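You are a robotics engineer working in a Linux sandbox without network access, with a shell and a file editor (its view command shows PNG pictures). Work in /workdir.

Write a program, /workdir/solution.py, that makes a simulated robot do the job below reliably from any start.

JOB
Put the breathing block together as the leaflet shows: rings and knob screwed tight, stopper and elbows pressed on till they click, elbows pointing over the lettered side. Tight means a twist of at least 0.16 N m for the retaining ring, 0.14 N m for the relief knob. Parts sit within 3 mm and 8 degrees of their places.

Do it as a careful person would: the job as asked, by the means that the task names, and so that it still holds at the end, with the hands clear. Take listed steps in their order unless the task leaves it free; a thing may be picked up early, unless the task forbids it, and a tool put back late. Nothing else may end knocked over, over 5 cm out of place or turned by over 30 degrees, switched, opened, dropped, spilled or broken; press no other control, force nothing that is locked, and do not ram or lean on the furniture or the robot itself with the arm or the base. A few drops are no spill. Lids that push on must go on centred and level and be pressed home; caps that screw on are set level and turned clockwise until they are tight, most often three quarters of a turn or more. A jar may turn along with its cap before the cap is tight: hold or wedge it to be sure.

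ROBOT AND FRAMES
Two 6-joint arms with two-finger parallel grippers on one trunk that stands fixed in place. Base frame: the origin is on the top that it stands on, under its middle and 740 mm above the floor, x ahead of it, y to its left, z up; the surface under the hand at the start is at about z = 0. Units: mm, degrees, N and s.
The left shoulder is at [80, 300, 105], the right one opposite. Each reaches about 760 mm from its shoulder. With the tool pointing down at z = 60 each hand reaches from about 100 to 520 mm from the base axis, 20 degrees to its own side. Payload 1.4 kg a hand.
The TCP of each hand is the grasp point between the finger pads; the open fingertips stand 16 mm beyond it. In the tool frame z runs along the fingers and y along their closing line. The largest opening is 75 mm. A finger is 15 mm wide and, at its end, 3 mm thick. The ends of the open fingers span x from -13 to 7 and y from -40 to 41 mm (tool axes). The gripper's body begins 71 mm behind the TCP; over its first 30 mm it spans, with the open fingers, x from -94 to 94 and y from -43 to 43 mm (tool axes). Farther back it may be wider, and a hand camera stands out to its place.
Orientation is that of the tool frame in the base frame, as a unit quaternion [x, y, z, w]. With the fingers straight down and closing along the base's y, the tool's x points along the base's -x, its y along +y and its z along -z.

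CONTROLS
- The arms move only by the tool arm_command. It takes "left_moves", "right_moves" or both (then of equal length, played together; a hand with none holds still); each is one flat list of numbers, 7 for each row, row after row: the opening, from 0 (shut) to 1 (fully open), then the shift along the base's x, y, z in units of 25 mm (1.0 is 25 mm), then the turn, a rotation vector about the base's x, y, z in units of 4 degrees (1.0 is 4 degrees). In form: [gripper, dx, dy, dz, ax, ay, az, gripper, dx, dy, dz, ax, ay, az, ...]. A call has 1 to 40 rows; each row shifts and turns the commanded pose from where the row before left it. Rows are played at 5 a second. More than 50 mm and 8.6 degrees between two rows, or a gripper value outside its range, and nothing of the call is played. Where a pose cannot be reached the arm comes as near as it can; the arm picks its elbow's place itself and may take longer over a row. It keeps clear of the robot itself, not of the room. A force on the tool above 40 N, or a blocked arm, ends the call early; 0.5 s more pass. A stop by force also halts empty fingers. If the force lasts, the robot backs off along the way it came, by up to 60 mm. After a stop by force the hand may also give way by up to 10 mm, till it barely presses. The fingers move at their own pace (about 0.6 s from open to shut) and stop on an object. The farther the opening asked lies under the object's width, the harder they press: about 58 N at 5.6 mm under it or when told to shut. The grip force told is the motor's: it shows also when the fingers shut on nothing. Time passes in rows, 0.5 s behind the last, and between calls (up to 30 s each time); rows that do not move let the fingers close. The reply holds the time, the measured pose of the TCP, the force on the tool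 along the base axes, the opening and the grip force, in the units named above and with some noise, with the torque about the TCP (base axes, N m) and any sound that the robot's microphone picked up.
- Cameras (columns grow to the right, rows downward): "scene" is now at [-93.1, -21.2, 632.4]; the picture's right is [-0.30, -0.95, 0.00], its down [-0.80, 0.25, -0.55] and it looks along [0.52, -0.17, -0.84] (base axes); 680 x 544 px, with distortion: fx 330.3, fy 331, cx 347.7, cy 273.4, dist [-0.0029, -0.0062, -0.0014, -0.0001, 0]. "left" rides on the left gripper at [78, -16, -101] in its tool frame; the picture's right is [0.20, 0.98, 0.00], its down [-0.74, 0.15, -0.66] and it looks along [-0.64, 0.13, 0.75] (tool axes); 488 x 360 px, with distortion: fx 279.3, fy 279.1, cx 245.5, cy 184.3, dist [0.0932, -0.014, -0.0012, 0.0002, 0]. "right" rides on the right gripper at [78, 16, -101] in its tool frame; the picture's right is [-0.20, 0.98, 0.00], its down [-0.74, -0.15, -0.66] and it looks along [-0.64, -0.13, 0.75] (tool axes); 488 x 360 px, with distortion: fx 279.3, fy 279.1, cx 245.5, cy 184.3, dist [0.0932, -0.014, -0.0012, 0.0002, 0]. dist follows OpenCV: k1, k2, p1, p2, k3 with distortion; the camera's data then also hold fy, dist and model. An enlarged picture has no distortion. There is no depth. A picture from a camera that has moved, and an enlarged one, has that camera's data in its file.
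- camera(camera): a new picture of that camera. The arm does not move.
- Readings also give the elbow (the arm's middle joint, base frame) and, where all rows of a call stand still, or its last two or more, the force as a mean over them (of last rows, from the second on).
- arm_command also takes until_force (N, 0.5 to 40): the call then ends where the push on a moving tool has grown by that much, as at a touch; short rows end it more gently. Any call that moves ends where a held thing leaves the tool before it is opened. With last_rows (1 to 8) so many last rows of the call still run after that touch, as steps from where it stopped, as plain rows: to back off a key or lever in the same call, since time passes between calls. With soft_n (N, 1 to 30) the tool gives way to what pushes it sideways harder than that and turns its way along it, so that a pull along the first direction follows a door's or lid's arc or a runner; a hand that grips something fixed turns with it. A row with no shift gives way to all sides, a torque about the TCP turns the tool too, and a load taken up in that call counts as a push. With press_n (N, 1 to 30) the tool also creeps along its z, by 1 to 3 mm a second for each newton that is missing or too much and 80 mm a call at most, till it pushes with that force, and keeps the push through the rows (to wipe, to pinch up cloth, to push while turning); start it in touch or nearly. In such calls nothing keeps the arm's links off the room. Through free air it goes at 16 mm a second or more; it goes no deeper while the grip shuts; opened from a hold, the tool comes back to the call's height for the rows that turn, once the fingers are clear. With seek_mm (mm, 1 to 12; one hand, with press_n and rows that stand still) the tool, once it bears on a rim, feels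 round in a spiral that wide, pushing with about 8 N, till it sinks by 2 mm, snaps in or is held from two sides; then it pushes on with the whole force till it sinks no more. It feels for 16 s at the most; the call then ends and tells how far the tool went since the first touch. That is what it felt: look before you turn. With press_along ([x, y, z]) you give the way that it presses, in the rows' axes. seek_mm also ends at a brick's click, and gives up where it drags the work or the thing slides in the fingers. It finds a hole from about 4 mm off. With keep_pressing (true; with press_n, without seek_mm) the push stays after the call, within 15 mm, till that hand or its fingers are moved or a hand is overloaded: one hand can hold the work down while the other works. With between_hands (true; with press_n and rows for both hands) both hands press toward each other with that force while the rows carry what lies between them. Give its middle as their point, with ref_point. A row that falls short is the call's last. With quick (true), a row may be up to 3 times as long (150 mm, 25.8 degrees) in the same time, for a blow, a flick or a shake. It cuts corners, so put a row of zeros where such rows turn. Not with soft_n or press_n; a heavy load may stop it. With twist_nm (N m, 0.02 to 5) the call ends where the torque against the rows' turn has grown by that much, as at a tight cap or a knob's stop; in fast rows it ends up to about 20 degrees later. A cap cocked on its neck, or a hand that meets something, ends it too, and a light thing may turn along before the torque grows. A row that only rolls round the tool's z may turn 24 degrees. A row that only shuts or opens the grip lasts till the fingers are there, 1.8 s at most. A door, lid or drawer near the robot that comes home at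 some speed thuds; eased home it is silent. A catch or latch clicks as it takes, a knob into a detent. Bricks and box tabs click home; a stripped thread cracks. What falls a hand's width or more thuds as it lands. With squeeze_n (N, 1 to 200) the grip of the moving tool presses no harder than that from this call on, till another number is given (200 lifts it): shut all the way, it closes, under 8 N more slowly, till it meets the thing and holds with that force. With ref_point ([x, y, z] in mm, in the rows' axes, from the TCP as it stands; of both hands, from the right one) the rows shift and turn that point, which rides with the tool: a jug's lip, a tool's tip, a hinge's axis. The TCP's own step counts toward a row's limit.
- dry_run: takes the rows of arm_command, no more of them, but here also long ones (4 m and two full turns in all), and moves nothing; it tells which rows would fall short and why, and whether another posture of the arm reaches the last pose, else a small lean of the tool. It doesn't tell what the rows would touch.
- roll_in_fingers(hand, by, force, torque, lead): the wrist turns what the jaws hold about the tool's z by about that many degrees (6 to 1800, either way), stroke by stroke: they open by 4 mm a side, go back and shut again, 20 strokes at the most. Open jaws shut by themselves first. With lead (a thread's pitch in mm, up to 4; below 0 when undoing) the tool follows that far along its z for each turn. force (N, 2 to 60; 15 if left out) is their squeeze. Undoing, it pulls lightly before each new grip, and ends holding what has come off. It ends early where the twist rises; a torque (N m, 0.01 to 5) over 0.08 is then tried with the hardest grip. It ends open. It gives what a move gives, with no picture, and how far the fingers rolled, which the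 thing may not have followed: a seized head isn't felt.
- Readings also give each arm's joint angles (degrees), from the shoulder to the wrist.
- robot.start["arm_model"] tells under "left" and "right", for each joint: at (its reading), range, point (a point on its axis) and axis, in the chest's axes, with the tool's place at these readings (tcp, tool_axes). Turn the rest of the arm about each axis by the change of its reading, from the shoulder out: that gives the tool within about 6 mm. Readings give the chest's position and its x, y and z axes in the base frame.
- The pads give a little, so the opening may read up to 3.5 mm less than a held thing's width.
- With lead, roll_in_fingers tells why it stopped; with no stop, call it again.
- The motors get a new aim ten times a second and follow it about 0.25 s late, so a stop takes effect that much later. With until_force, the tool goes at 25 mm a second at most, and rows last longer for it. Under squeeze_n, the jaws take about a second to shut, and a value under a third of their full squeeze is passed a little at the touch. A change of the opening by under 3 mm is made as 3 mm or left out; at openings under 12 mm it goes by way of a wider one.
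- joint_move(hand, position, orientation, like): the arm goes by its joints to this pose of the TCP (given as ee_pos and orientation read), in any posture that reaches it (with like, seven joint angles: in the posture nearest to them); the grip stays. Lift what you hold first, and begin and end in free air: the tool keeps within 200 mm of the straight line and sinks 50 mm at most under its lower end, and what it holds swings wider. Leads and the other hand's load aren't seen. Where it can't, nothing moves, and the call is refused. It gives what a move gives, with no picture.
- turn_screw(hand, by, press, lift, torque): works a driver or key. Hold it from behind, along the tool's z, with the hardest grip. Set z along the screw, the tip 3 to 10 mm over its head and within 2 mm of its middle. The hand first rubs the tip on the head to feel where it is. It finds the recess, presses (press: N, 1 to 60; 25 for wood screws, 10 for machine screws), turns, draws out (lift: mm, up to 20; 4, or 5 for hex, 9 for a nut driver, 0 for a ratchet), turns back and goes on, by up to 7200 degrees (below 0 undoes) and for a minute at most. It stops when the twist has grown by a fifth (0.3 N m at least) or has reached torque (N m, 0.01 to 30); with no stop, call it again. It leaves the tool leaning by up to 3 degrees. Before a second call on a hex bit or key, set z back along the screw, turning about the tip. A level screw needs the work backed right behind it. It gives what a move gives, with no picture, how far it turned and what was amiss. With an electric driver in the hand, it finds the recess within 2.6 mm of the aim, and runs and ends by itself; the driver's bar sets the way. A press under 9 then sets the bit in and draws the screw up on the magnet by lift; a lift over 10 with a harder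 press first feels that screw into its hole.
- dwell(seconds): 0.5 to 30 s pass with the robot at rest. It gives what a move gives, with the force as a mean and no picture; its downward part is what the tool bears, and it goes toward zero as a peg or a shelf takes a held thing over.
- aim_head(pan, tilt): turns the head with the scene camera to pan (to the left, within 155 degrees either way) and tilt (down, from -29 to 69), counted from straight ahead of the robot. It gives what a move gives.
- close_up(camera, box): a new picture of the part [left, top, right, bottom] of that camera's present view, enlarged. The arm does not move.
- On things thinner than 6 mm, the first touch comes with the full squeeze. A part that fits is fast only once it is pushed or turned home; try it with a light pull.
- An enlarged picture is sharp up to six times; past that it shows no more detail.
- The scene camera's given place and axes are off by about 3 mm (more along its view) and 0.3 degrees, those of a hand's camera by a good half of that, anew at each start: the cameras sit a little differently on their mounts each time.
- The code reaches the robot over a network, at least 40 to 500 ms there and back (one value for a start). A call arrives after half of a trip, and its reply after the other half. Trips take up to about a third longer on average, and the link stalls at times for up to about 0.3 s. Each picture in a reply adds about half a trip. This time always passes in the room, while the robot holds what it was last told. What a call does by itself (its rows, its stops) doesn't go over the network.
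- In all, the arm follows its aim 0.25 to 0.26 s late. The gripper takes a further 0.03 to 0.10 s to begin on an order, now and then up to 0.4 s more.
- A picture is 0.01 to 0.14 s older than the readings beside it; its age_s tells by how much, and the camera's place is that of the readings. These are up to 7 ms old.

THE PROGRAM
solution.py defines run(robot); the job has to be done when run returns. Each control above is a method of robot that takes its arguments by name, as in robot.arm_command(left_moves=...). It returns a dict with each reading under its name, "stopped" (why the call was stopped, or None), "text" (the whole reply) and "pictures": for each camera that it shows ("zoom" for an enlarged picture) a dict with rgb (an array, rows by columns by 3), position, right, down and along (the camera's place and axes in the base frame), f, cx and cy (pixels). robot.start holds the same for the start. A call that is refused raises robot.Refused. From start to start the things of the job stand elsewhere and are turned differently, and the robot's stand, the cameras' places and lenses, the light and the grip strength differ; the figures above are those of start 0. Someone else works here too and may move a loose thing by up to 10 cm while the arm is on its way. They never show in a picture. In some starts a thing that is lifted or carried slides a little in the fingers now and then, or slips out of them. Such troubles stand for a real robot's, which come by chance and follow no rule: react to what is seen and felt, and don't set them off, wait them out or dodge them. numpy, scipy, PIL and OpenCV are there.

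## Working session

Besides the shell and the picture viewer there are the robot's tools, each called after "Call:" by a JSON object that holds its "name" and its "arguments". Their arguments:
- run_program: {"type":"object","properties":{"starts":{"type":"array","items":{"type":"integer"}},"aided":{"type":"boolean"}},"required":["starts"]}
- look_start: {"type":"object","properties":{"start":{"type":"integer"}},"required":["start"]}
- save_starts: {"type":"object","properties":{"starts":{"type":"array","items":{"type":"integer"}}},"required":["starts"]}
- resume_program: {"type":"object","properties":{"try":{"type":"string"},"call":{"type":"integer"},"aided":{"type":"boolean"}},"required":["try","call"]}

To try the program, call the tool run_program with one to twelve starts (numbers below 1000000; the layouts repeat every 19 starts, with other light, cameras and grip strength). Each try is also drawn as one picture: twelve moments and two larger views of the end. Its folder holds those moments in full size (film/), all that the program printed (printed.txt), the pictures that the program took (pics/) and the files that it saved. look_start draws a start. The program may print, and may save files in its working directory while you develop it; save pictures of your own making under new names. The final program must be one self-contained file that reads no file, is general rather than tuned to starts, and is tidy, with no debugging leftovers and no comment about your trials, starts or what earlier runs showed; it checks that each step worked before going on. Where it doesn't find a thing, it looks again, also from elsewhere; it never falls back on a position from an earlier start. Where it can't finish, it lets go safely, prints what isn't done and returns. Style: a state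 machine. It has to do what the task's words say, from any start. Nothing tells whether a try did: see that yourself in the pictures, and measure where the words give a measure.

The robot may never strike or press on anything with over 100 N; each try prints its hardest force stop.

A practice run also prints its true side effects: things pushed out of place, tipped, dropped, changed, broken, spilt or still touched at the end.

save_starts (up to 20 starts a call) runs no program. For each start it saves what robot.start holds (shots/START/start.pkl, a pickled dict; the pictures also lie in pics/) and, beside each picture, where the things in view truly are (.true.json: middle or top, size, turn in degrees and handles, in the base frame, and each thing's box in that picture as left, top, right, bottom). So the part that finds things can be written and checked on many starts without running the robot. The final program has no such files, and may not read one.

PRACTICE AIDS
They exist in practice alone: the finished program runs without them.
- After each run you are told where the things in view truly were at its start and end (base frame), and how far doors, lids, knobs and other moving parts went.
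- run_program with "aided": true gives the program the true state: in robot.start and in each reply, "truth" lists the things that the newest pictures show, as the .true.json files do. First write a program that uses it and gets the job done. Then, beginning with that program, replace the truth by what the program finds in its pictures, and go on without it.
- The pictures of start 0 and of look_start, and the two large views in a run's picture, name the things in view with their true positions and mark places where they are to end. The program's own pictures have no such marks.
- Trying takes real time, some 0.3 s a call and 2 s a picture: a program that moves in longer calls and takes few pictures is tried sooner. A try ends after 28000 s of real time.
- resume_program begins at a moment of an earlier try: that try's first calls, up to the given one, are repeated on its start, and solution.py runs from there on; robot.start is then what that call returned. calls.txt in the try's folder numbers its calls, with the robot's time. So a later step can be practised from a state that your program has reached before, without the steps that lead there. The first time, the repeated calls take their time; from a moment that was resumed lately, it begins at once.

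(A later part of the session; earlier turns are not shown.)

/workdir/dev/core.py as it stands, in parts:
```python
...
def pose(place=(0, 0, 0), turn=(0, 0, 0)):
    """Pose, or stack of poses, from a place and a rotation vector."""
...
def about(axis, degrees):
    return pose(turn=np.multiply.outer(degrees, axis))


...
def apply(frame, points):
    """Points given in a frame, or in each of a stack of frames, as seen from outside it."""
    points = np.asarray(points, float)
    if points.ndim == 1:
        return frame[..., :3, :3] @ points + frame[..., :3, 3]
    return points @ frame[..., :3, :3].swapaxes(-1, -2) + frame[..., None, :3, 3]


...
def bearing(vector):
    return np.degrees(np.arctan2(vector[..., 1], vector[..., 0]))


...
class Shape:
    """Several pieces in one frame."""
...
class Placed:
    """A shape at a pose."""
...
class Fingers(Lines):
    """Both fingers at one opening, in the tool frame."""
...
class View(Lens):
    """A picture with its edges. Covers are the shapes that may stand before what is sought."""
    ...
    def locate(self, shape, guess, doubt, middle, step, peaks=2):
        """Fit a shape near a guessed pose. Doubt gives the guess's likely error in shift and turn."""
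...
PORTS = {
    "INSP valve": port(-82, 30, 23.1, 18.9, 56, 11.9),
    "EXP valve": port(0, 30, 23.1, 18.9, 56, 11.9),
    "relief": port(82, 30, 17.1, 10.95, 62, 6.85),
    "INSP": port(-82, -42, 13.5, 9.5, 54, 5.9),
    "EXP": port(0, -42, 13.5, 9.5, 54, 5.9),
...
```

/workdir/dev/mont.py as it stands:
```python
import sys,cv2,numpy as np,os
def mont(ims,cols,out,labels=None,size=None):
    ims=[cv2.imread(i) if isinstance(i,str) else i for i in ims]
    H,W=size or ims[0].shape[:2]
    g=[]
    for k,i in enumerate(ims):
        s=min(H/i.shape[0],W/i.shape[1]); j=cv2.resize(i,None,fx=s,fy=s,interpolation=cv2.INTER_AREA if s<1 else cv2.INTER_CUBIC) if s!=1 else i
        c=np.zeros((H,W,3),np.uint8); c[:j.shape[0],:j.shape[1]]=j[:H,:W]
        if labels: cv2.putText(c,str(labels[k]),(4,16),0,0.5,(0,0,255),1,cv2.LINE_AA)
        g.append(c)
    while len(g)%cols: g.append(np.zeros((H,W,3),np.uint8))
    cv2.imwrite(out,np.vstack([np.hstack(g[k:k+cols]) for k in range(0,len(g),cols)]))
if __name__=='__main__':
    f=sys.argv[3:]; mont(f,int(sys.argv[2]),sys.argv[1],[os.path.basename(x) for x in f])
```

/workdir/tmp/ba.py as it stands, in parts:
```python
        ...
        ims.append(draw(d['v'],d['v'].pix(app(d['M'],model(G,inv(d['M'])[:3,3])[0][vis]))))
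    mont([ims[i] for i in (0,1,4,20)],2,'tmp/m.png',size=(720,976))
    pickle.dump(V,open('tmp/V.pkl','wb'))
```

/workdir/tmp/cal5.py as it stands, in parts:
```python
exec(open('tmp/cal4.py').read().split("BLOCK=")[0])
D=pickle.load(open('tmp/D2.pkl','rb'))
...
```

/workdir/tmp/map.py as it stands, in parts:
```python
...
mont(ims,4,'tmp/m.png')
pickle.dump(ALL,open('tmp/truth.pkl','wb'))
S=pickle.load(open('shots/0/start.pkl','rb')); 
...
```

```bash
cd /workdir; cat > dev/tools.py <<'EOF'
import json, cv2, numpy as np, glob, pickle, time, sys, os
from mont import mont
np.set_printoptions(precision=2,suppress=True,linewidth=220)
def load(f):
    c=json.load(open(f[:-4]+'.json')); c={k:(np.array(v) if isinstance(v,list) else v) for k,v in c.items()}; c['rgb']=cv2.imread(f)[:,:,::-1].copy(); return c
def draw(rgb,uv,col=(0,0,255),im=None,k=2):
    if im is None: im=cv2.resize(rgb[:,:,::-1],None,fx=k,fy=k,interpolation=cv2.INTER_CUBIC)
    for u,v in uv:
        x,y=int(round((u+.5)*k-.5)),int(round((v+.5)*k-.5))
        if 0<=x<im.shape[1] and 0<=y<im.shape[0]:
            if k>1: cv2.circle(im,(x,y),1,col,-1)
            else: im[y,x]=col
    return im
EOF
cat > tmp/steps.py <<'EOF'
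exec(open('tmp/cal4.py').read().split("BLOCK=")[0])
from tools import *
BLOCK=Shape(*PORTS.values()); TR=pickle.load(open('tmp/truth.pkl','rb'))
def ik(T):
    W=apply(T,(-44,0,-166.3)); a=bearing(W); M=about(Z,-a)@T; ph=np.degrees(np.arctan2(M[0,2],M[2,2]))%360
    r=norm(W[:2])-20-74*np.sin(np.radians(ph)); z=W[2]-105.1-74*np.cos(np.radians(ph)); d=np.hypot(r,z)
    q2=np.degrees(np.arctan2(r,z)-np.arccos((264**2+d*d-252.3**2)/(2*264*d))); q3=np.degrees(np.arccos((d*d-264**2-252.3**2)/(2*264*252.3)))+13.75
    return np.array([a,q2,q3,ph-q2-q3,-np.degrees(np.arcsin(M[1,2])),np.degrees(np.arctan2(M[1,0],M[1,1]))])
MT={'left':pose([77.61,-17.28,-100.28],[-34.31,-27.97,74.67]),'right':pose([77.79,16.51,-100.97],[-29.5,-36.24,96.86])}
ks=np.array(list(range(1,8))+list(range(6,-8,-1))+list(range(-6,5))+[-8,8,0,-16]); unit=np.array([.1,.1,.1,.25,.25,.25])
ims=[]
for s in (0,1,3,4,7,9,10,13):
    fs=[f for f in sorted(glob.glob(f'runs/008_start{s}/pics/*t.png')) if '000_' not in f]; h='left' if 'left' in fs[0] else 'right'
    t=TR[s][0]; B=pose([*t['centre'][:2],0],[0,0,t['yaw']]); base=pose((60,300 if h=='left' else -300,0)); Q=[];QT=[]; G=B
    for i,f in enumerate(fs):
        c=load(f); v=View(c); T=v.place@inv(MT[h]); v.covers=[Placed(Fingers(75),T)]
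        if i==0:
            for k in range(3): G=v.locate(BLOCK,G,(10,10,8,3,3,3),Z*50,3.5).place
            G0=G
        fit=v.locate(BLOCK,G,(2,2,2,.5,.5,.5),Z*50,2.5); G=fit.place
        Q.append(ik(inv(base)@T)); QT.append(ik(inv(base)@G0@inv(G)@T))
    Q=np.array(Q); QT=np.array(QT); sg=np.array([-1,1,1,1,-1,-1] if h=='left' else [1]*6)
    print(s,h,round(fit.score,2))
    for j in range(6):
        im=np.full((200,320,3),255,np.uint8); m=Q[:32,j].mean()
        for y,col in ((ks*unit[j]*sg[j],(0,0,0)),(Q[:,j]-m,(255,0,0)),(QT[:,j]-QT[:32,j].mean(),(0,0,255))):
            cv2.polylines(im,[np.c_[8+np.arange(len(y))*8.5,100-y/unit[j]*11].astype(np.int32)],False,col,1,cv2.LINE_AA)
        cv2.putText(im,f'{s}{h[0]} j{j+1}',(230,15),0,.5,(0,120,0)); ims.append(im)
mont(ims,6,'tmp/m.png')
EOF
python3 tmp/steps.py
```

```text
0 right 0.49
1 right 0.54
3 right 0.49
4 left 0.58
7 right 0.52
9 left 0.57
10 right 0.48
13 left 0.43
```

View /workdir/tmp/m.png

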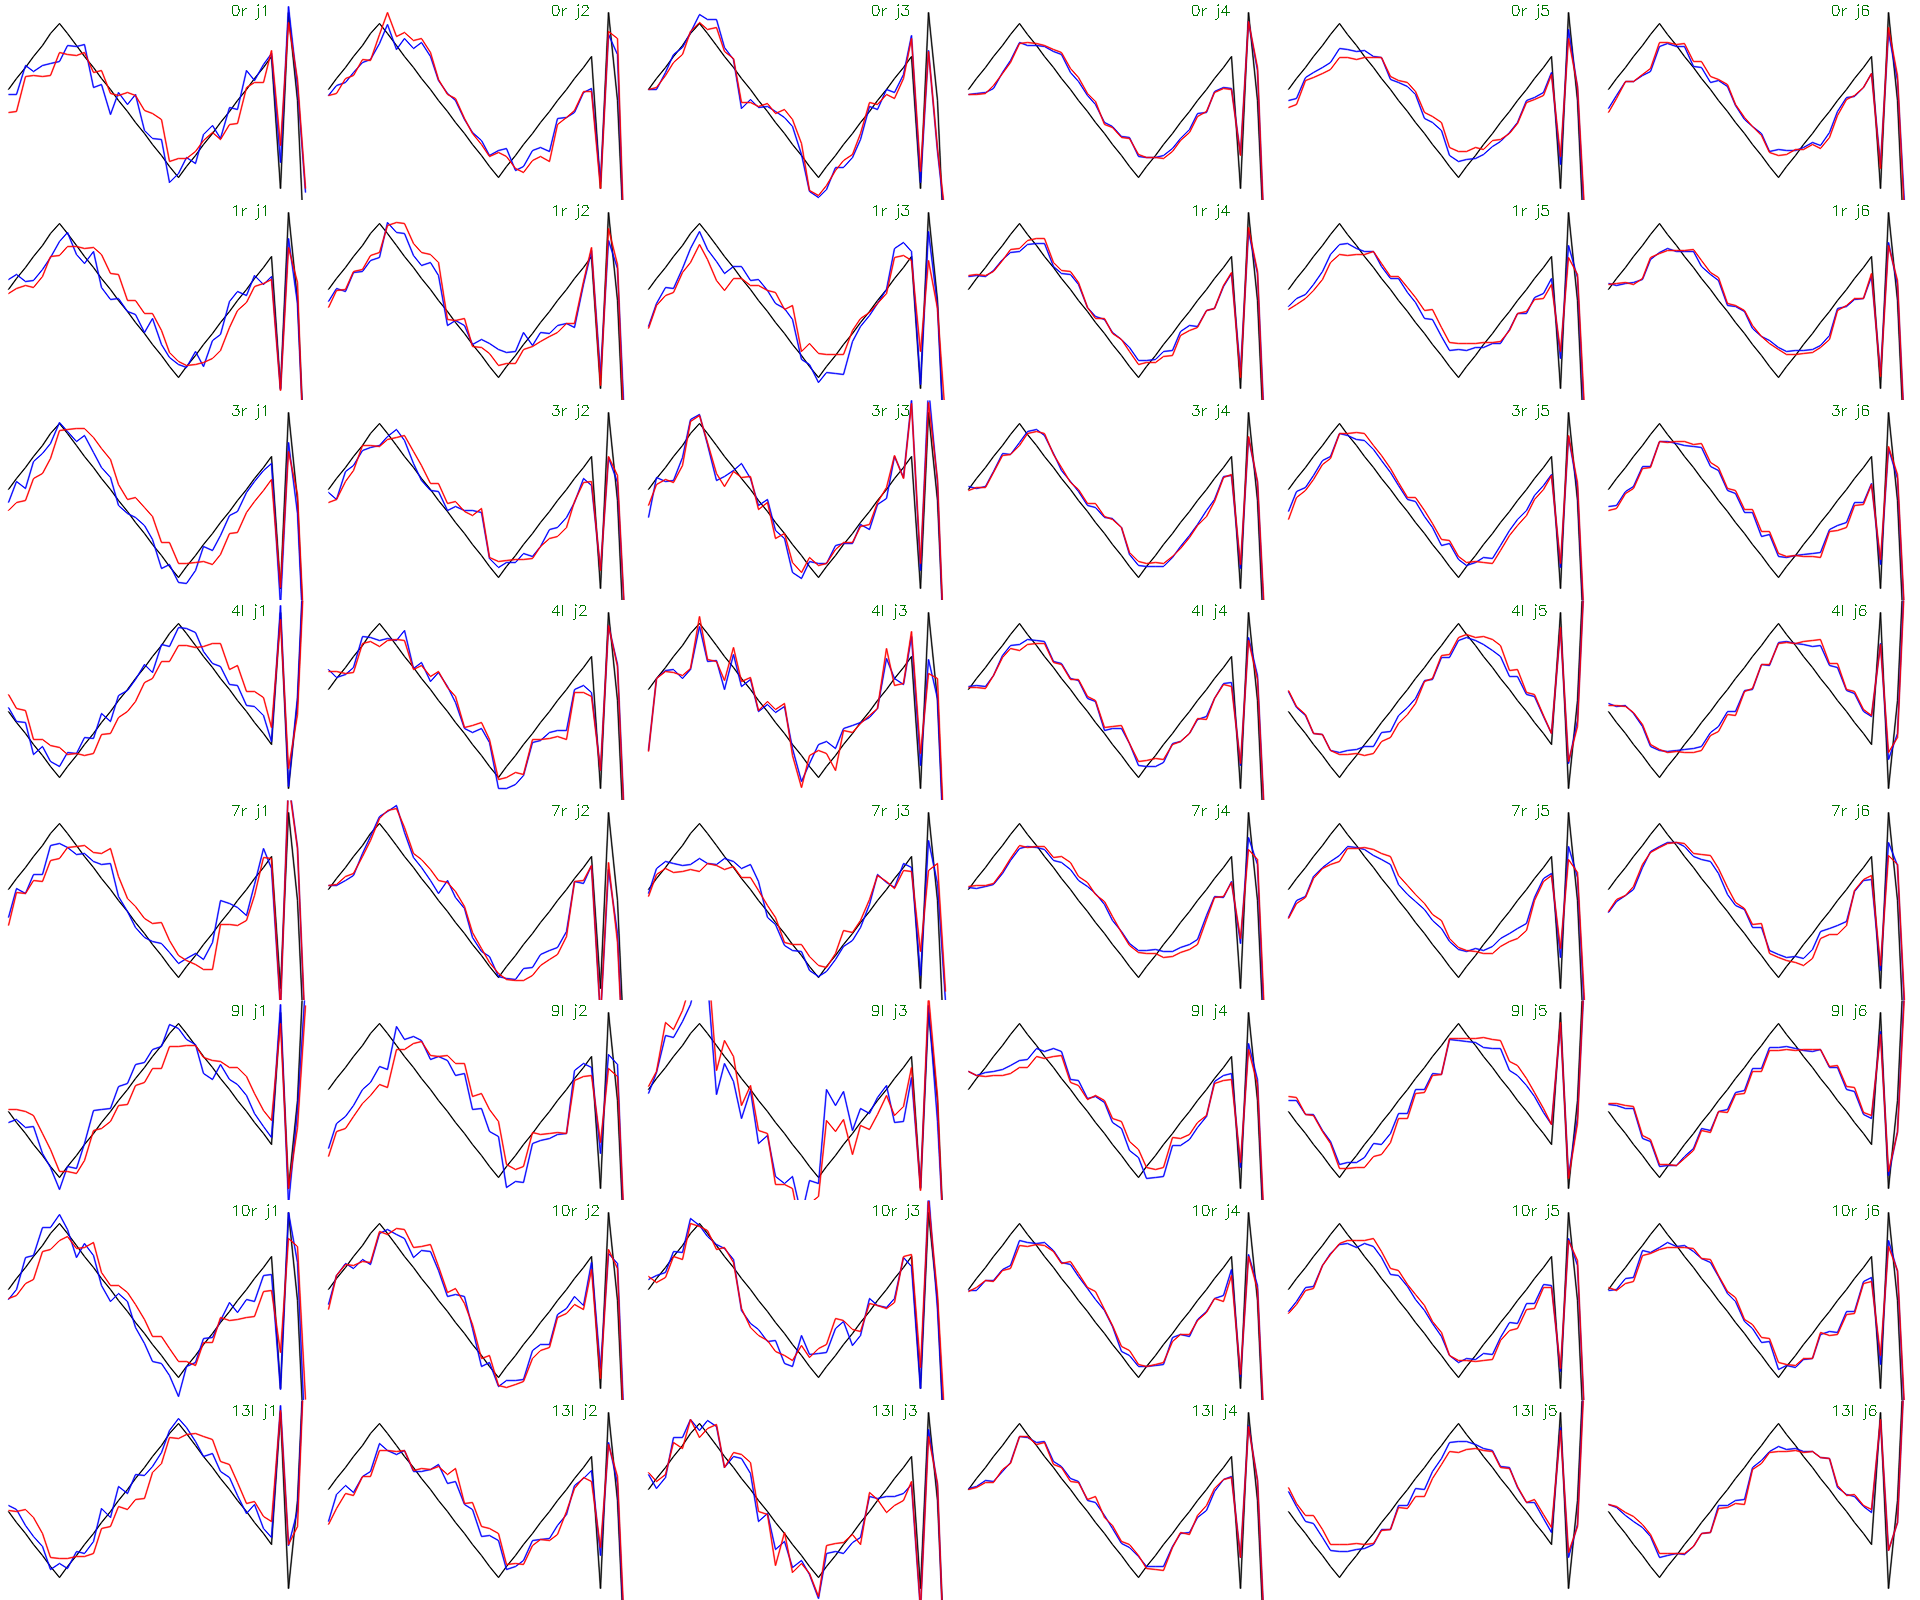

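```bash
cd /workdir && ls && cat build.sh && wc -l src/* && cat src/a_geometry.py src/b_shapes.py
```

```text
build.sh
dev
pics
runs
shots
solution.py
src
start0
tmp
#!/bin/bash
cd /workdir; cat src/*.py > dev/core.py
   80 src/a_geometry.py
  126 src/b_shapes.py
  158 src/c_vision.py
   68 src/d_parts.py
  432 total
"""Put the breathing block together as its leaflet shows.

The scene camera finds the block and the loose parts. The hand cameras calibrate the arms on the
block, guide each grasp, and measure the held part against its port before it goes in. All seeing
is done by fitting the known outlines of the things to the edges in a picture.
Units are mm, degrees, N and N m. Poses are 4 x 4 matrices.
"""
from dataclasses import dataclass, field

import cv2
import numpy as np
from numpy.linalg import inv, norm
from scipy.spatial.transform import Rotation


# ---------------------------------------------------------------------------------- poses

X, Y, Z = np.eye(3)


def pose(place=(0, 0, 0), turn=(0, 0, 0)):
    """Pose, or stack of poses, from a place and a rotation vector."""
    place, turn = np.broadcast_arrays(np.asarray(place, float), np.asarray(turn, float))
    shape = place.shape[:-1]
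    result = np.zeros(shape + (4, 4))
    result[..., :3, :3] = Rotation.from_rotvec(np.radians(turn).reshape(-1, 3)).as_matrix().reshape(shape + (3, 3))
    result[..., :3, 3] = place
    result[..., 3, 3] = 1
    return result


def about(axis, degrees):
    return pose(turn=np.multiply.outer(degrees, axis))


def along(axis, distance):
    return pose(np.multiply.outer(distance, axis))


def apply(frame, points):
    """Points given in a frame, or in each of a stack of frames, as seen from outside it."""
    points = np.asarray(points, float)
    if points.ndim == 1:
        return frame[..., :3, :3] @ points + frame[..., :3, 3]
    return points @ frame[..., :3, :3].swapaxes(-1, -2) + frame[..., None, :3, 3]


def change(old, new):
    """Shift and rotation vector, in the outer axes, that lead from one pose to another."""
    turn = new[..., :3, :3] @ old[..., :3, :3].swapaxes(-1, -2)
    turn = Rotation.from_matrix(turn.reshape(-1, 3, 3)).as_rotvec(degrees=True).reshape(turn.shape[:-1])
    return np.concatenate([new[..., :3, 3] - old[..., :3, 3], turn], -1)


def changed(old, step, pivot=(0, 0, 0)):
    """A pose shifted and turned, in the outer axes, about a point of its own."""
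    centre = apply(old, pivot)
    return pose(centre + step[..., :3], step[..., 3:]) @ pose(-centre) @ old


def yaw_of(frame):
    return np.degrees(np.arctan2(frame[1, 0] - frame[0, 1], frame[0, 0] + frame[1, 1]))


def lean_of(frame):
    return np.degrees(np.arccos(np.clip(frame[2, 2], -1, 1)))


def bearing(vector):
    return np.degrees(np.arctan2(vector[..., 1], vector[..., 0]))


def wrapped(degrees):
    return (degrees + 180) % 360 - 180


def aligning(a, b):
    """The shortest rotation that takes direction a to direction b."""
    axis = np.cross(a, b)
    return about(axis / (norm(axis) + 1e-12), np.degrees(np.arctan2(norm(axis), a @ b)))


# ---------------------------------------------------------------------------------- shapes

class Turned:
    """A solid of revolution. Its profile runs up the outside, as (radius, height) corners."""

    def __init__(self, profile, place=pose(), unseen=(), clear=False):
        self.profile = np.array(profile, float)
        self.place, self.clear = place, clear
        self.circles = [c for i, c in enumerate(self.profile) if c[0] > 0 and i not in unseen]
        self.radius, self.top = self.profile.max(0)
        self.foot = self.profile[:, 1].min()

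    def edges(self, eye, step):
        """Points and tangents of the circles and of the side outlines."""
        eye = apply(inv(self.place), eye)
        points, tangents = [], []
        for radius, height in self.circles:
            a = np.linspace(0, 2 * np.pi, max(6, int(2 * np.pi * radius / step)), endpoint=False) + height
            points.append(np.c_[radius * np.cos(a), radius * np.sin(a), height + 0 * a])
            tangents.append(np.c_[-np.sin(a), np.cos(a), 0 * a])
        for (radius, low), (_, high) in zip(self.profile, self.profile[1:]):
            if high - low > 4 and radius < norm(eye[:2]):
                heights = np.linspace(low + 1, high - 1, max(2, int((high - low) / step)))
                for side in (-1, 1):
                    a = np.arctan2(eye[1], eye[0]) + side * np.arccos(radius / norm(eye[:2]))
                    points.append(np.outer(heights, Z) + [radius * np.cos(a), radius * np.sin(a), 0])
                    tangents.append(np.tile(Z, (len(heights), 1)))
        return apply(self.place, np.vstack(points)), np.vstack(tangents) @ self.place[:3, :3].T

    def hides(self, points, eye):
        hidden = np.zeros(len(points), bool)
        if self.clear:
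            return hidden
        back = inv(self.place)
        points = apply(back, points)
        rays = apply(back, eye) - points
        rays /= norm(rays, axis=1, keepdims=True)
        middle = Z * (self.top + self.foot) / 2
        near = norm(np.cross(middle - points, rays), axis=1) < np.hypot(self.radius, self.top - middle[2])
        p, d = points[near], rays[near]
        (r0, z0), (dr, dz) = self.profile[:-1].T, np.diff(self.profile, axis=0).T
        dz = np.where(abs(dz) < 1e-3, 1e-3, dz)
        u, v = r0 + dr / dz * (p[:, 2:] - z0), dr / dz * d[:, 2:]
        a = (d[:, :2] ** 2).sum(1, keepdims=True) - v * v + 1e-12
        b = (p[:, :2] * d[:, :2]).sum(1, keepdims=True) - u * v
        square = b * b - a * ((p[:, :2] ** 2).sum(1, keepdims=True) - u * u)
        for side in (-1, 1):
            way = (side * np.sqrt(abs(square)) - b) / a
            share = (p[:, 2:] + way * d[:, 2:] - z0) / dz
            hidden[near] |= ((square > 0) & (way > 0.35) & (share >= 0) & (share <= 1)).any(1)
        return hidden


class Lines:
    """Straight edges, given as pairs of end points."""

    def __init__(self, ends):
        self.ends = np.array(ends, float)

    def edges(self, eye, step):
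        points, tangents = [], []
        for a, b in self.ends:
            shares = np.linspace(0.08, 0.92, max(2, int(norm(b - a) / step)))
            points.append(a + np.outer(shares, b - a))
            tangents.append(np.tile((b - a) / norm(b - a), (len(shares), 1)))
        return np.vstack(points), np.vstack(tangents)

    def hides(self, points, eye):
        return np.zeros(len(points), bool)


class Shape:
    """Several pieces in one frame."""

    def __init__(self, *pieces):
        self.pieces = pieces

    def edges(self, eye, step):
        points, tangents = map(np.vstack, zip(*(piece.edges(eye, step) for piece in self.pieces)))
        shown = ~self.hides(points, eye)
        return points[shown], tangents[shown]

    def hides(self, points, eye):
        return np.any([piece.hides(points, eye) for piece in self.pieces], axis=0)


class Placed:
    """A shape at a pose."""

    def __init__(self, shape, place):
        self.shape, self.place = shape, place

    def edges(self, eye, step):
        points, tangents = self.shape.edges(apply(inv(self.place), eye), step)
        return apply(self.place, points), tangents @ self.place[:3, :3].T

    def hides(self, points, eye):
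        back = inv(self.place)
        return self.shape.hides(apply(back, points), apply(back, eye))


class Fingers(Lines):
    """Both fingers at one opening, in the tool frame."""
    CORNERS = np.array([(8.36, 21.0, -50.06), (8.15, 6.32, -14.47), (7.93, 1.64, 12.61), (7.2, -0.78, 12.56),
                        (-2.62, -0.91, 12.35), (-15.03, -0.88, -1.37), (-41.88, 0.91, -31.27)])

    def __init__(self, opening):
        self.half = opening / 2
        corners = self.CORNERS + Y * self.half
        super().__init__([(a * side, b * side) for side in (X + Y + Z, X - Y + Z)
                          for a, b in zip(corners, corners[1:])])

    def hides(self, points, eye):
        rays = eye - points
        way = (8 - points[:, 0]) / rays[:, 0]
        _, y, z = (points + way[:, None] * rays).T
        thickness = np.interp(z, (-50, -14, 13), (22, 7.3, 2.7))
        hidden = (way > 0) & (z < 13.5) & (abs(y) > self.half - 1.5) & (abs(y) < self.half + thickness)
        hidden |= (way > 0) & (z < -56)
        for side in (-1, 1):
            way = (side * (self.half - 1.5) - points[:, 1]) / (rays[:, 1] + 1e-9)
            x, _, z = (points + way[:, None] * rays).T
            hidden |= (way > 0) & (x < 8) & (z < 14) & (z < 17 + 1.1 * x)
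        return hidden
```

```bash
cd /workdir && cat src/c_vision.py src/d_parts.py
```

```text
# ---------------------------------------------------------------------------------- seeing

@dataclass
class Fit:
    """A fitted pose. The score is the share of the outline that lies on edges of the picture."""
    place: np.ndarray
    score: float = 0.0
    spread: np.ndarray = None


class Lens:
    """Projection of one picture."""

    def __init__(self, picture, place=None):
        self.size = np.array(picture["rgb"].shape[1::-1])
        self.focal = np.array([picture["f"], picture.get("fy", picture["f"])])
        self.centre = np.array([picture["cx"], picture["cy"]])
        self.distortion = picture.get("dist", np.zeros(5))
        if place is None:
            axes = np.array([picture["right"], picture["down"], picture["along"]]).T
            place = pose(picture["position"], Rotation.from_matrix(axes).as_rotvec(degrees=True))
        self.place, self.eye = place, place[:3, 3]

    def depth(self, points):
        return (points - self.eye) @ self.place[:3, 2]

    def pixels(self, points):
        local = (points - self.eye) @ self.place[:3, :3]
        x, y = np.moveaxis(np.clip(local[..., :2] / np.maximum(local[..., 2:], 1e-3), -2, 2), -1, 0)
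        k1, k2, p1, p2, k3 = self.distortion
        r = x * x + y * y
        k = 1 + r * (k1 + r * (k2 + r * k3)) + 2 * p1 * y + 2 * p2 * x
        return np.stack([x * k + p2 * r, y * k + p1 * r], -1) * self.focal + self.centre

    def shows(self, pixels, border=3):
        return ((pixels > border) & (pixels < self.size - 1 - border)).all(-1)

    def box_round(self, point, radius):
        """The part of the picture, enlarged six times at most, that holds a ball."""
        half = np.clip(radius * self.focal[1] / max(self.depth(point), 1) / self.size[1], 1 / 12, 1 / 2) * self.size
        middle = np.clip(self.pixels(point), half, self.size - half)
        return np.r_[middle - half, middle + half].tolist()


class View(Lens):
    """A picture with its edges. Covers are the shapes that may stand before what is sought."""
    BINS = 8

    def __init__(self, picture, place=None, covers=()):
        super().__init__(picture, place)
        self.covers = list(covers)
        self.image = cv2.GaussianBlur(picture["rgb"].astype(np.float32), (0, 0), 0.8)
        self.dx, self.dy = cv2.Scharr(self.image, -1, 1, 0) / 32, cv2.Scharr(self.image, -1, 0, 1) / 32
        self.slope = np.sqrt((self.dx ** 2 + self.dy ** 2).mean(-1))
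        self.grain = float(np.clip(np.quantile(self.slope[::3, ::3], 0.4), 0.3, 1.5))
        self.maps = None

    def sample(self, layer, pixels):
        flat = pixels.astype(np.float32).reshape(len(pixels), -1, 2)
        return cv2.remap(layer, flat, None, cv2.INTER_CUBIC).reshape(pixels.shape[:-1] + layer.shape[2:])

    def outline(self, shape, place, step):
        """Visible edge points of a shape, with their pixels and their normals in the picture."""
        points, tangents = Placed(shape, place).edges(self.eye, step)
        shown = self.shows(self.pixels(points))
        for cover in self.covers:
            shown[shown] = ~cover.hides(points[shown], self.eye)
        points, tangents = points[shown], tangents[shown]
        pixels = self.pixels(points)
        run = self.pixels(points + 0.05 * tangents) - pixels
        return points, pixels, run[:, ::-1] * (1, -1) / (norm(run, axis=1, keepdims=True) + 1e-12)

    def direction_maps(self):
        """For each direction, a blurred map of the edges that run that way."""
        if self.maps is None:
            strength = np.maximum(self.slope - 1.5 * self.grain, 0)
            strength /= strength + 4 * self.grain
            angle = np.arctan2(2 * (self.dx * self.dy).sum(-1), (self.dx ** 2 - self.dy ** 2).sum(-1))
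            self.maps = [cv2.GaussianBlur(strength * (np.maximum(np.cos(angle - a), 0) ** 2 - 0.25), (0, 0), 1.3)
                         for a in np.linspace(0, 2 * np.pi, self.BINS, endpoint=False, dtype=np.float32)]
        return self.maps

    def shift_scores(self, pixels, normals, reach):
        """How well an outline matches at each shift of up to so many pixels."""
        maps = self.direction_maps()
        bins = np.round(bearing(normals) / 180 * self.BINS).astype(int) % self.BINS
        scores = np.zeros((2 * reach + 1, 2 * reach + 1), np.float32)
        for (x, y), k in zip((np.round(pixels).astype(int) - reach).tolist(), bins):
            patch = maps[k][max(y, 0):y + 2 * reach + 1, max(x, 0):x + 2 * reach + 1]
            top, left = max(-y, 0), max(-x, 0)
            scores[top:top + patch.shape[0], left:left + patch.shape[1]] += patch
        return scores / max(len(pixels), 1)

    def crossings(self, pixels, normals, reach, count):
        """Offsets and weights of the strongest edges met along each normal."""
        ways = np.arange(-reach - 1, reach + 1.01, 0.5)
        probes = pixels[:, None] + normals[:, None] * ways[:, None]
        dx, dy = self.sample(self.dx, probes), self.sample(self.dy, probes)
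        nx, ny = normals.T.astype(np.float32)[:, :, None, None]
        across = np.sqrt(((dx * nx + dy * ny) ** 2).mean(-1))
        aslant = np.sqrt(((dy * nx - dx * ny) ** 2).mean(-1))
        a, b, c = across[:, :-2], across[:, 1:-1], across[:, 2:]
        strength = np.maximum(b - 1.5 * aslant[:, 1:-1] - self.grain, 0)
        weights = np.where((b > a) & (b >= c), strength / (strength + 3 * self.grain), 0)
        offsets = ways[1:-1] + 0.25 * (a - c) / np.minimum(a - 2 * b + c, -1e-6)
        best = np.argsort(-weights, 1)[:, :count]
        return np.take_along_axis(offsets, best, 1).astype(np.float32), np.take_along_axis(weights, best, 1)

    def rates(self, points, pivot):
        """Pixels that each point moves for a unit of shift, and of turn about the pivot."""
        arms = np.radians(points - pivot)
        moves = np.stack([axis + 0 * arms for axis in (X, Y, Z)] + [np.cross(axis, arms) for axis in (X, Y, Z)], 1)
        return (self.pixels(points[:, None] + 0.01 * moves) - self.pixels(points)[:, None]) / 0.01

    def locate(self, shape, guess, doubt, middle, step, peaks=2):
        """Fit a shape near a guessed pose. Doubt gives the guess's likely error in shift and turn."""
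        doubt = np.maximum(np.array(doubt, float), 1e-3)
        points, pixels, normals = self.outline(shape, guess, step)
        if len(points) < 20:
            return Fit(guess)
        prior = np.diag(doubt ** -2)
        rate = self.rates(points, apply(guess, middle)).mean(0)
        spread = inv(prior + rate @ rate.T / 2)
        reach = int(np.clip(3 * norm(rate * doubt[:, None], axis=0).max(), 3, 120))
        scores = self.shift_scores(pixels, normals, reach)
        tops = np.argwhere((scores == cv2.dilate(scores, np.ones((11, 11)))) & (scores >= 0.6 * scores.max()))
        tops = sorted(tops, key=lambda top: -scores[tuple(top)])[:peaks]
        scatter = np.random.default_rng(0).normal(size=(40, 6)) @ np.linalg.cholesky(spread).T
        scatter[0] = 0
        fits = [Fit(guess)]
        for top in tops:
            fit = Fit(changed(guess, spread @ rate @ (top[::-1] - reach) / 2, middle))
            for trials, span, blur in ((scatter, 14, 3.0), (0.3 * scatter[:10], 5, 1.5), (scatter[:1], 3, 0.8)):
                fit = self.refine(shape, fit.place, guess, prior, middle, step, trials, span, blur)
            fits.append(fit)
        return max(fits, key=lambda fit: fit.score)

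    def refine(self, shape, place, guess, prior, middle, step, trials, span, blur):
        """Draw the outline onto the nearest edges from several trial poses and keep the best."""
        points, pixels, normals = self.outline(shape, place, step)
        if len(points) < 20:
            return Fit(place)
        offsets, weights = self.crossings(pixels, normals, span, 2 + span // 4)
        slopes = np.einsum("nij,nj->ni", self.rates(points, apply(place, middle)), normals)
        drift = change(guess @ pose(middle), place @ pose(middle))
        trust = 300 / max(len(points), 150)
        for width in np.geomspace(blur, max(blur / 2.5, 0.7), 8):
            misses = offsets - (trials @ slopes.T).astype(np.float32)[..., None]
            pulls = weights * np.exp(misses ** 2 * np.float32(-0.5 / width ** 2))
            nearest = pulls.argmax(-1)[..., None]
            miss, pull = (np.take_along_axis(a, nearest, -1)[..., 0] for a in (misses, pulls))
            stiffness = trust * (pull[:, None] * slopes.T) @ slopes + prior
            force = trust * (pull * miss) @ slopes - (drift + trials) @ prior
            trials = trials + np.linalg.solve(stiffness, force[..., None])[..., 0]
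        best = pull.sum(1).argmax()
        return Fit(changed(place, trials[best], middle), float(pull[best].mean()), inv(stiffness[best]))


# ---------------------------------------------------------------------------------- the kit

def port(x, y, outer, bore, top, floor):
    return Turned([(outer, 40), (outer, top - 0.9), (outer - 0.9, top), (bore + 1.2, top), (bore, top - 1.2),
                   (bore, 40), (floor, 40.25), (0, 40.25)], pose((x, y, 0)), unseen=(5,))


PORTS = {
    "INSP valve": port(-82, 30, 23.1, 18.9, 56, 11.9),
    "EXP valve": port(0, 30, 23.1, 18.9, 56, 11.9),
    "relief": port(82, 30, 17.1, 10.95, 62, 6.85),
    "INSP": port(-82, -42, 13.5, 9.5, 54, 5.9),
    "EXP": port(0, -42, 13.5, 9.5, 54, 5.9),
    "oxygen": port(82, -42, 13.0, 8.5, 50, 5.9),
}
VALVES, HOSES = ("INSP valve", "EXP valve"), ("INSP", "EXP")


@dataclass(eq=False)
class Kind:
    """A kind of part. Its frame is at the middle of its foot, with z up as it is mounted."""
    name: str
    shape: Shape
    ports: tuple
    width: float        # where it is gripped
    hold: float         # height on the part that the fingertips reach down to
    entry: float        # height of its foot over the table where it first meets its port
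    rest: float         # height of its foot when it is home
    joint: str = "loose"

    def __post_init__(self):
        self.body = self.shape.pieces[0]
        self.height, self.radius = self.body.top, self.body.radius
        self.middle = Z * self.height / 2
        self.size = np.hypot(self.radius, self.height / 2)


SEAT = Kind("valve seat", Shape(Turned(
    [(0, 0), (18.5, 0.1), (18.5, 7), (15.7, 7), (15.7, 24.1), (14.5, 25.3), (12.6, 25.3), (4, 25.3), (2.3, 25.3),
     (2.3, 38.8), (0.9, 41), (0, 41)])), VALVES, 31.4, 15, 56, 40.2)
DISC = Kind("valve disc", Shape(Turned(
    [(2.8, 0), (13.5, 0), (13.5, 1.9), (5.75, 1.9), (5.75, 12), (2.8, 12), (2.8, 0)], unseen=(6,))),
    VALVES, 11.5, 3.8, 81, 65.5)
DOME = Kind("valve dome", Shape(Turned(
    [(17, 0), (18.4, 0.6), (18.4, 8.3), (22.5, 8.3), (22.5, 11.2), (18.5, 11.2), (18.5, 34.6), (17, 37), (0, 37),
     (0, 34.5), (16.3, 34.5), (16.3, 0)], unseen=(1, 2, 11), clear=True)), VALVES, 37, 20, 66, 48)
RING = Kind("retaining ring", Shape(Turned(
    [(24.2, 0), (27.6, 0), (27.6, 15.2), (26.85, 16), (18.9, 16), (18.9, 13), (24.2, 13), (24.2, 0)],
    unseen=(7,))), VALVES, 55.5, 3, 72, 46, "screw")
POPPET = Kind("relief poppet", Shape(Turned(
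    [(0, 0), (10.55, 0), (10.55, 3), (6.2, 3), (6.2, 30.5), (4.75, 32), (0, 32)])), ("relief",), 12.4, 20, 62, 40.2)
SPRING = Kind("relief spring", Shape(Turned(
    [(6.9, 0), (10, 0), (10, 1.9), (10, 28.1), (10, 30), (6.9, 30), (6.9, 28.1), (6.9, 0)], unseen=(7,))),
    ("relief",), 20, 18, 72, 43.2)
KNOB = Kind("relief knob", Shape(Turned(
    [(0, 0), (21.65, 0), (21.65, 29.4), (19.27, 32), (11.9, 32), (0, 32)])), ("relief",), 43.5, 14, 64, 46, "screw")
SENSOR = Kind("flow sensor", Shape(Turned(
    [(5.5, 0), (7.9, 0), (9, 1.1), (9, 11.8), (9, 16), (9, 26.9), (7.9, 28), (5.5, 28), (5.5, 0)], unseen=(8,))),
    HOSES, 18, 15, 54, 40.2)
SPOUT = Turned([(11, 13), (11, 39), (9, 39), (9, 13)], pose((0, 0, 24), (90, 0, 0)), unseen=(0, 3))
ELBOW = Kind("hose elbow", Shape(Turned(
    [(0, 0), (17, 0), (17, 35), (14, 38), (0, 38)]), SPOUT), HOSES, 34, 18, 68, 42, "press")
STOPPER = Kind("port stopper", Shape(Turned(
    [(0, 0), (7.35, 0), (7.35, 9.4), (12.6, 9.4), (12.6, 19.55), (11.15, 21), (0, 21)])),
    ("oxygen",), 25.5, 11, 50, 40.6, "press")
KINDS = (SEAT, DISC, DOME, RING, POPPET, SPRING, KNOB, SENSOR, ELBOW, STOPPER)
```

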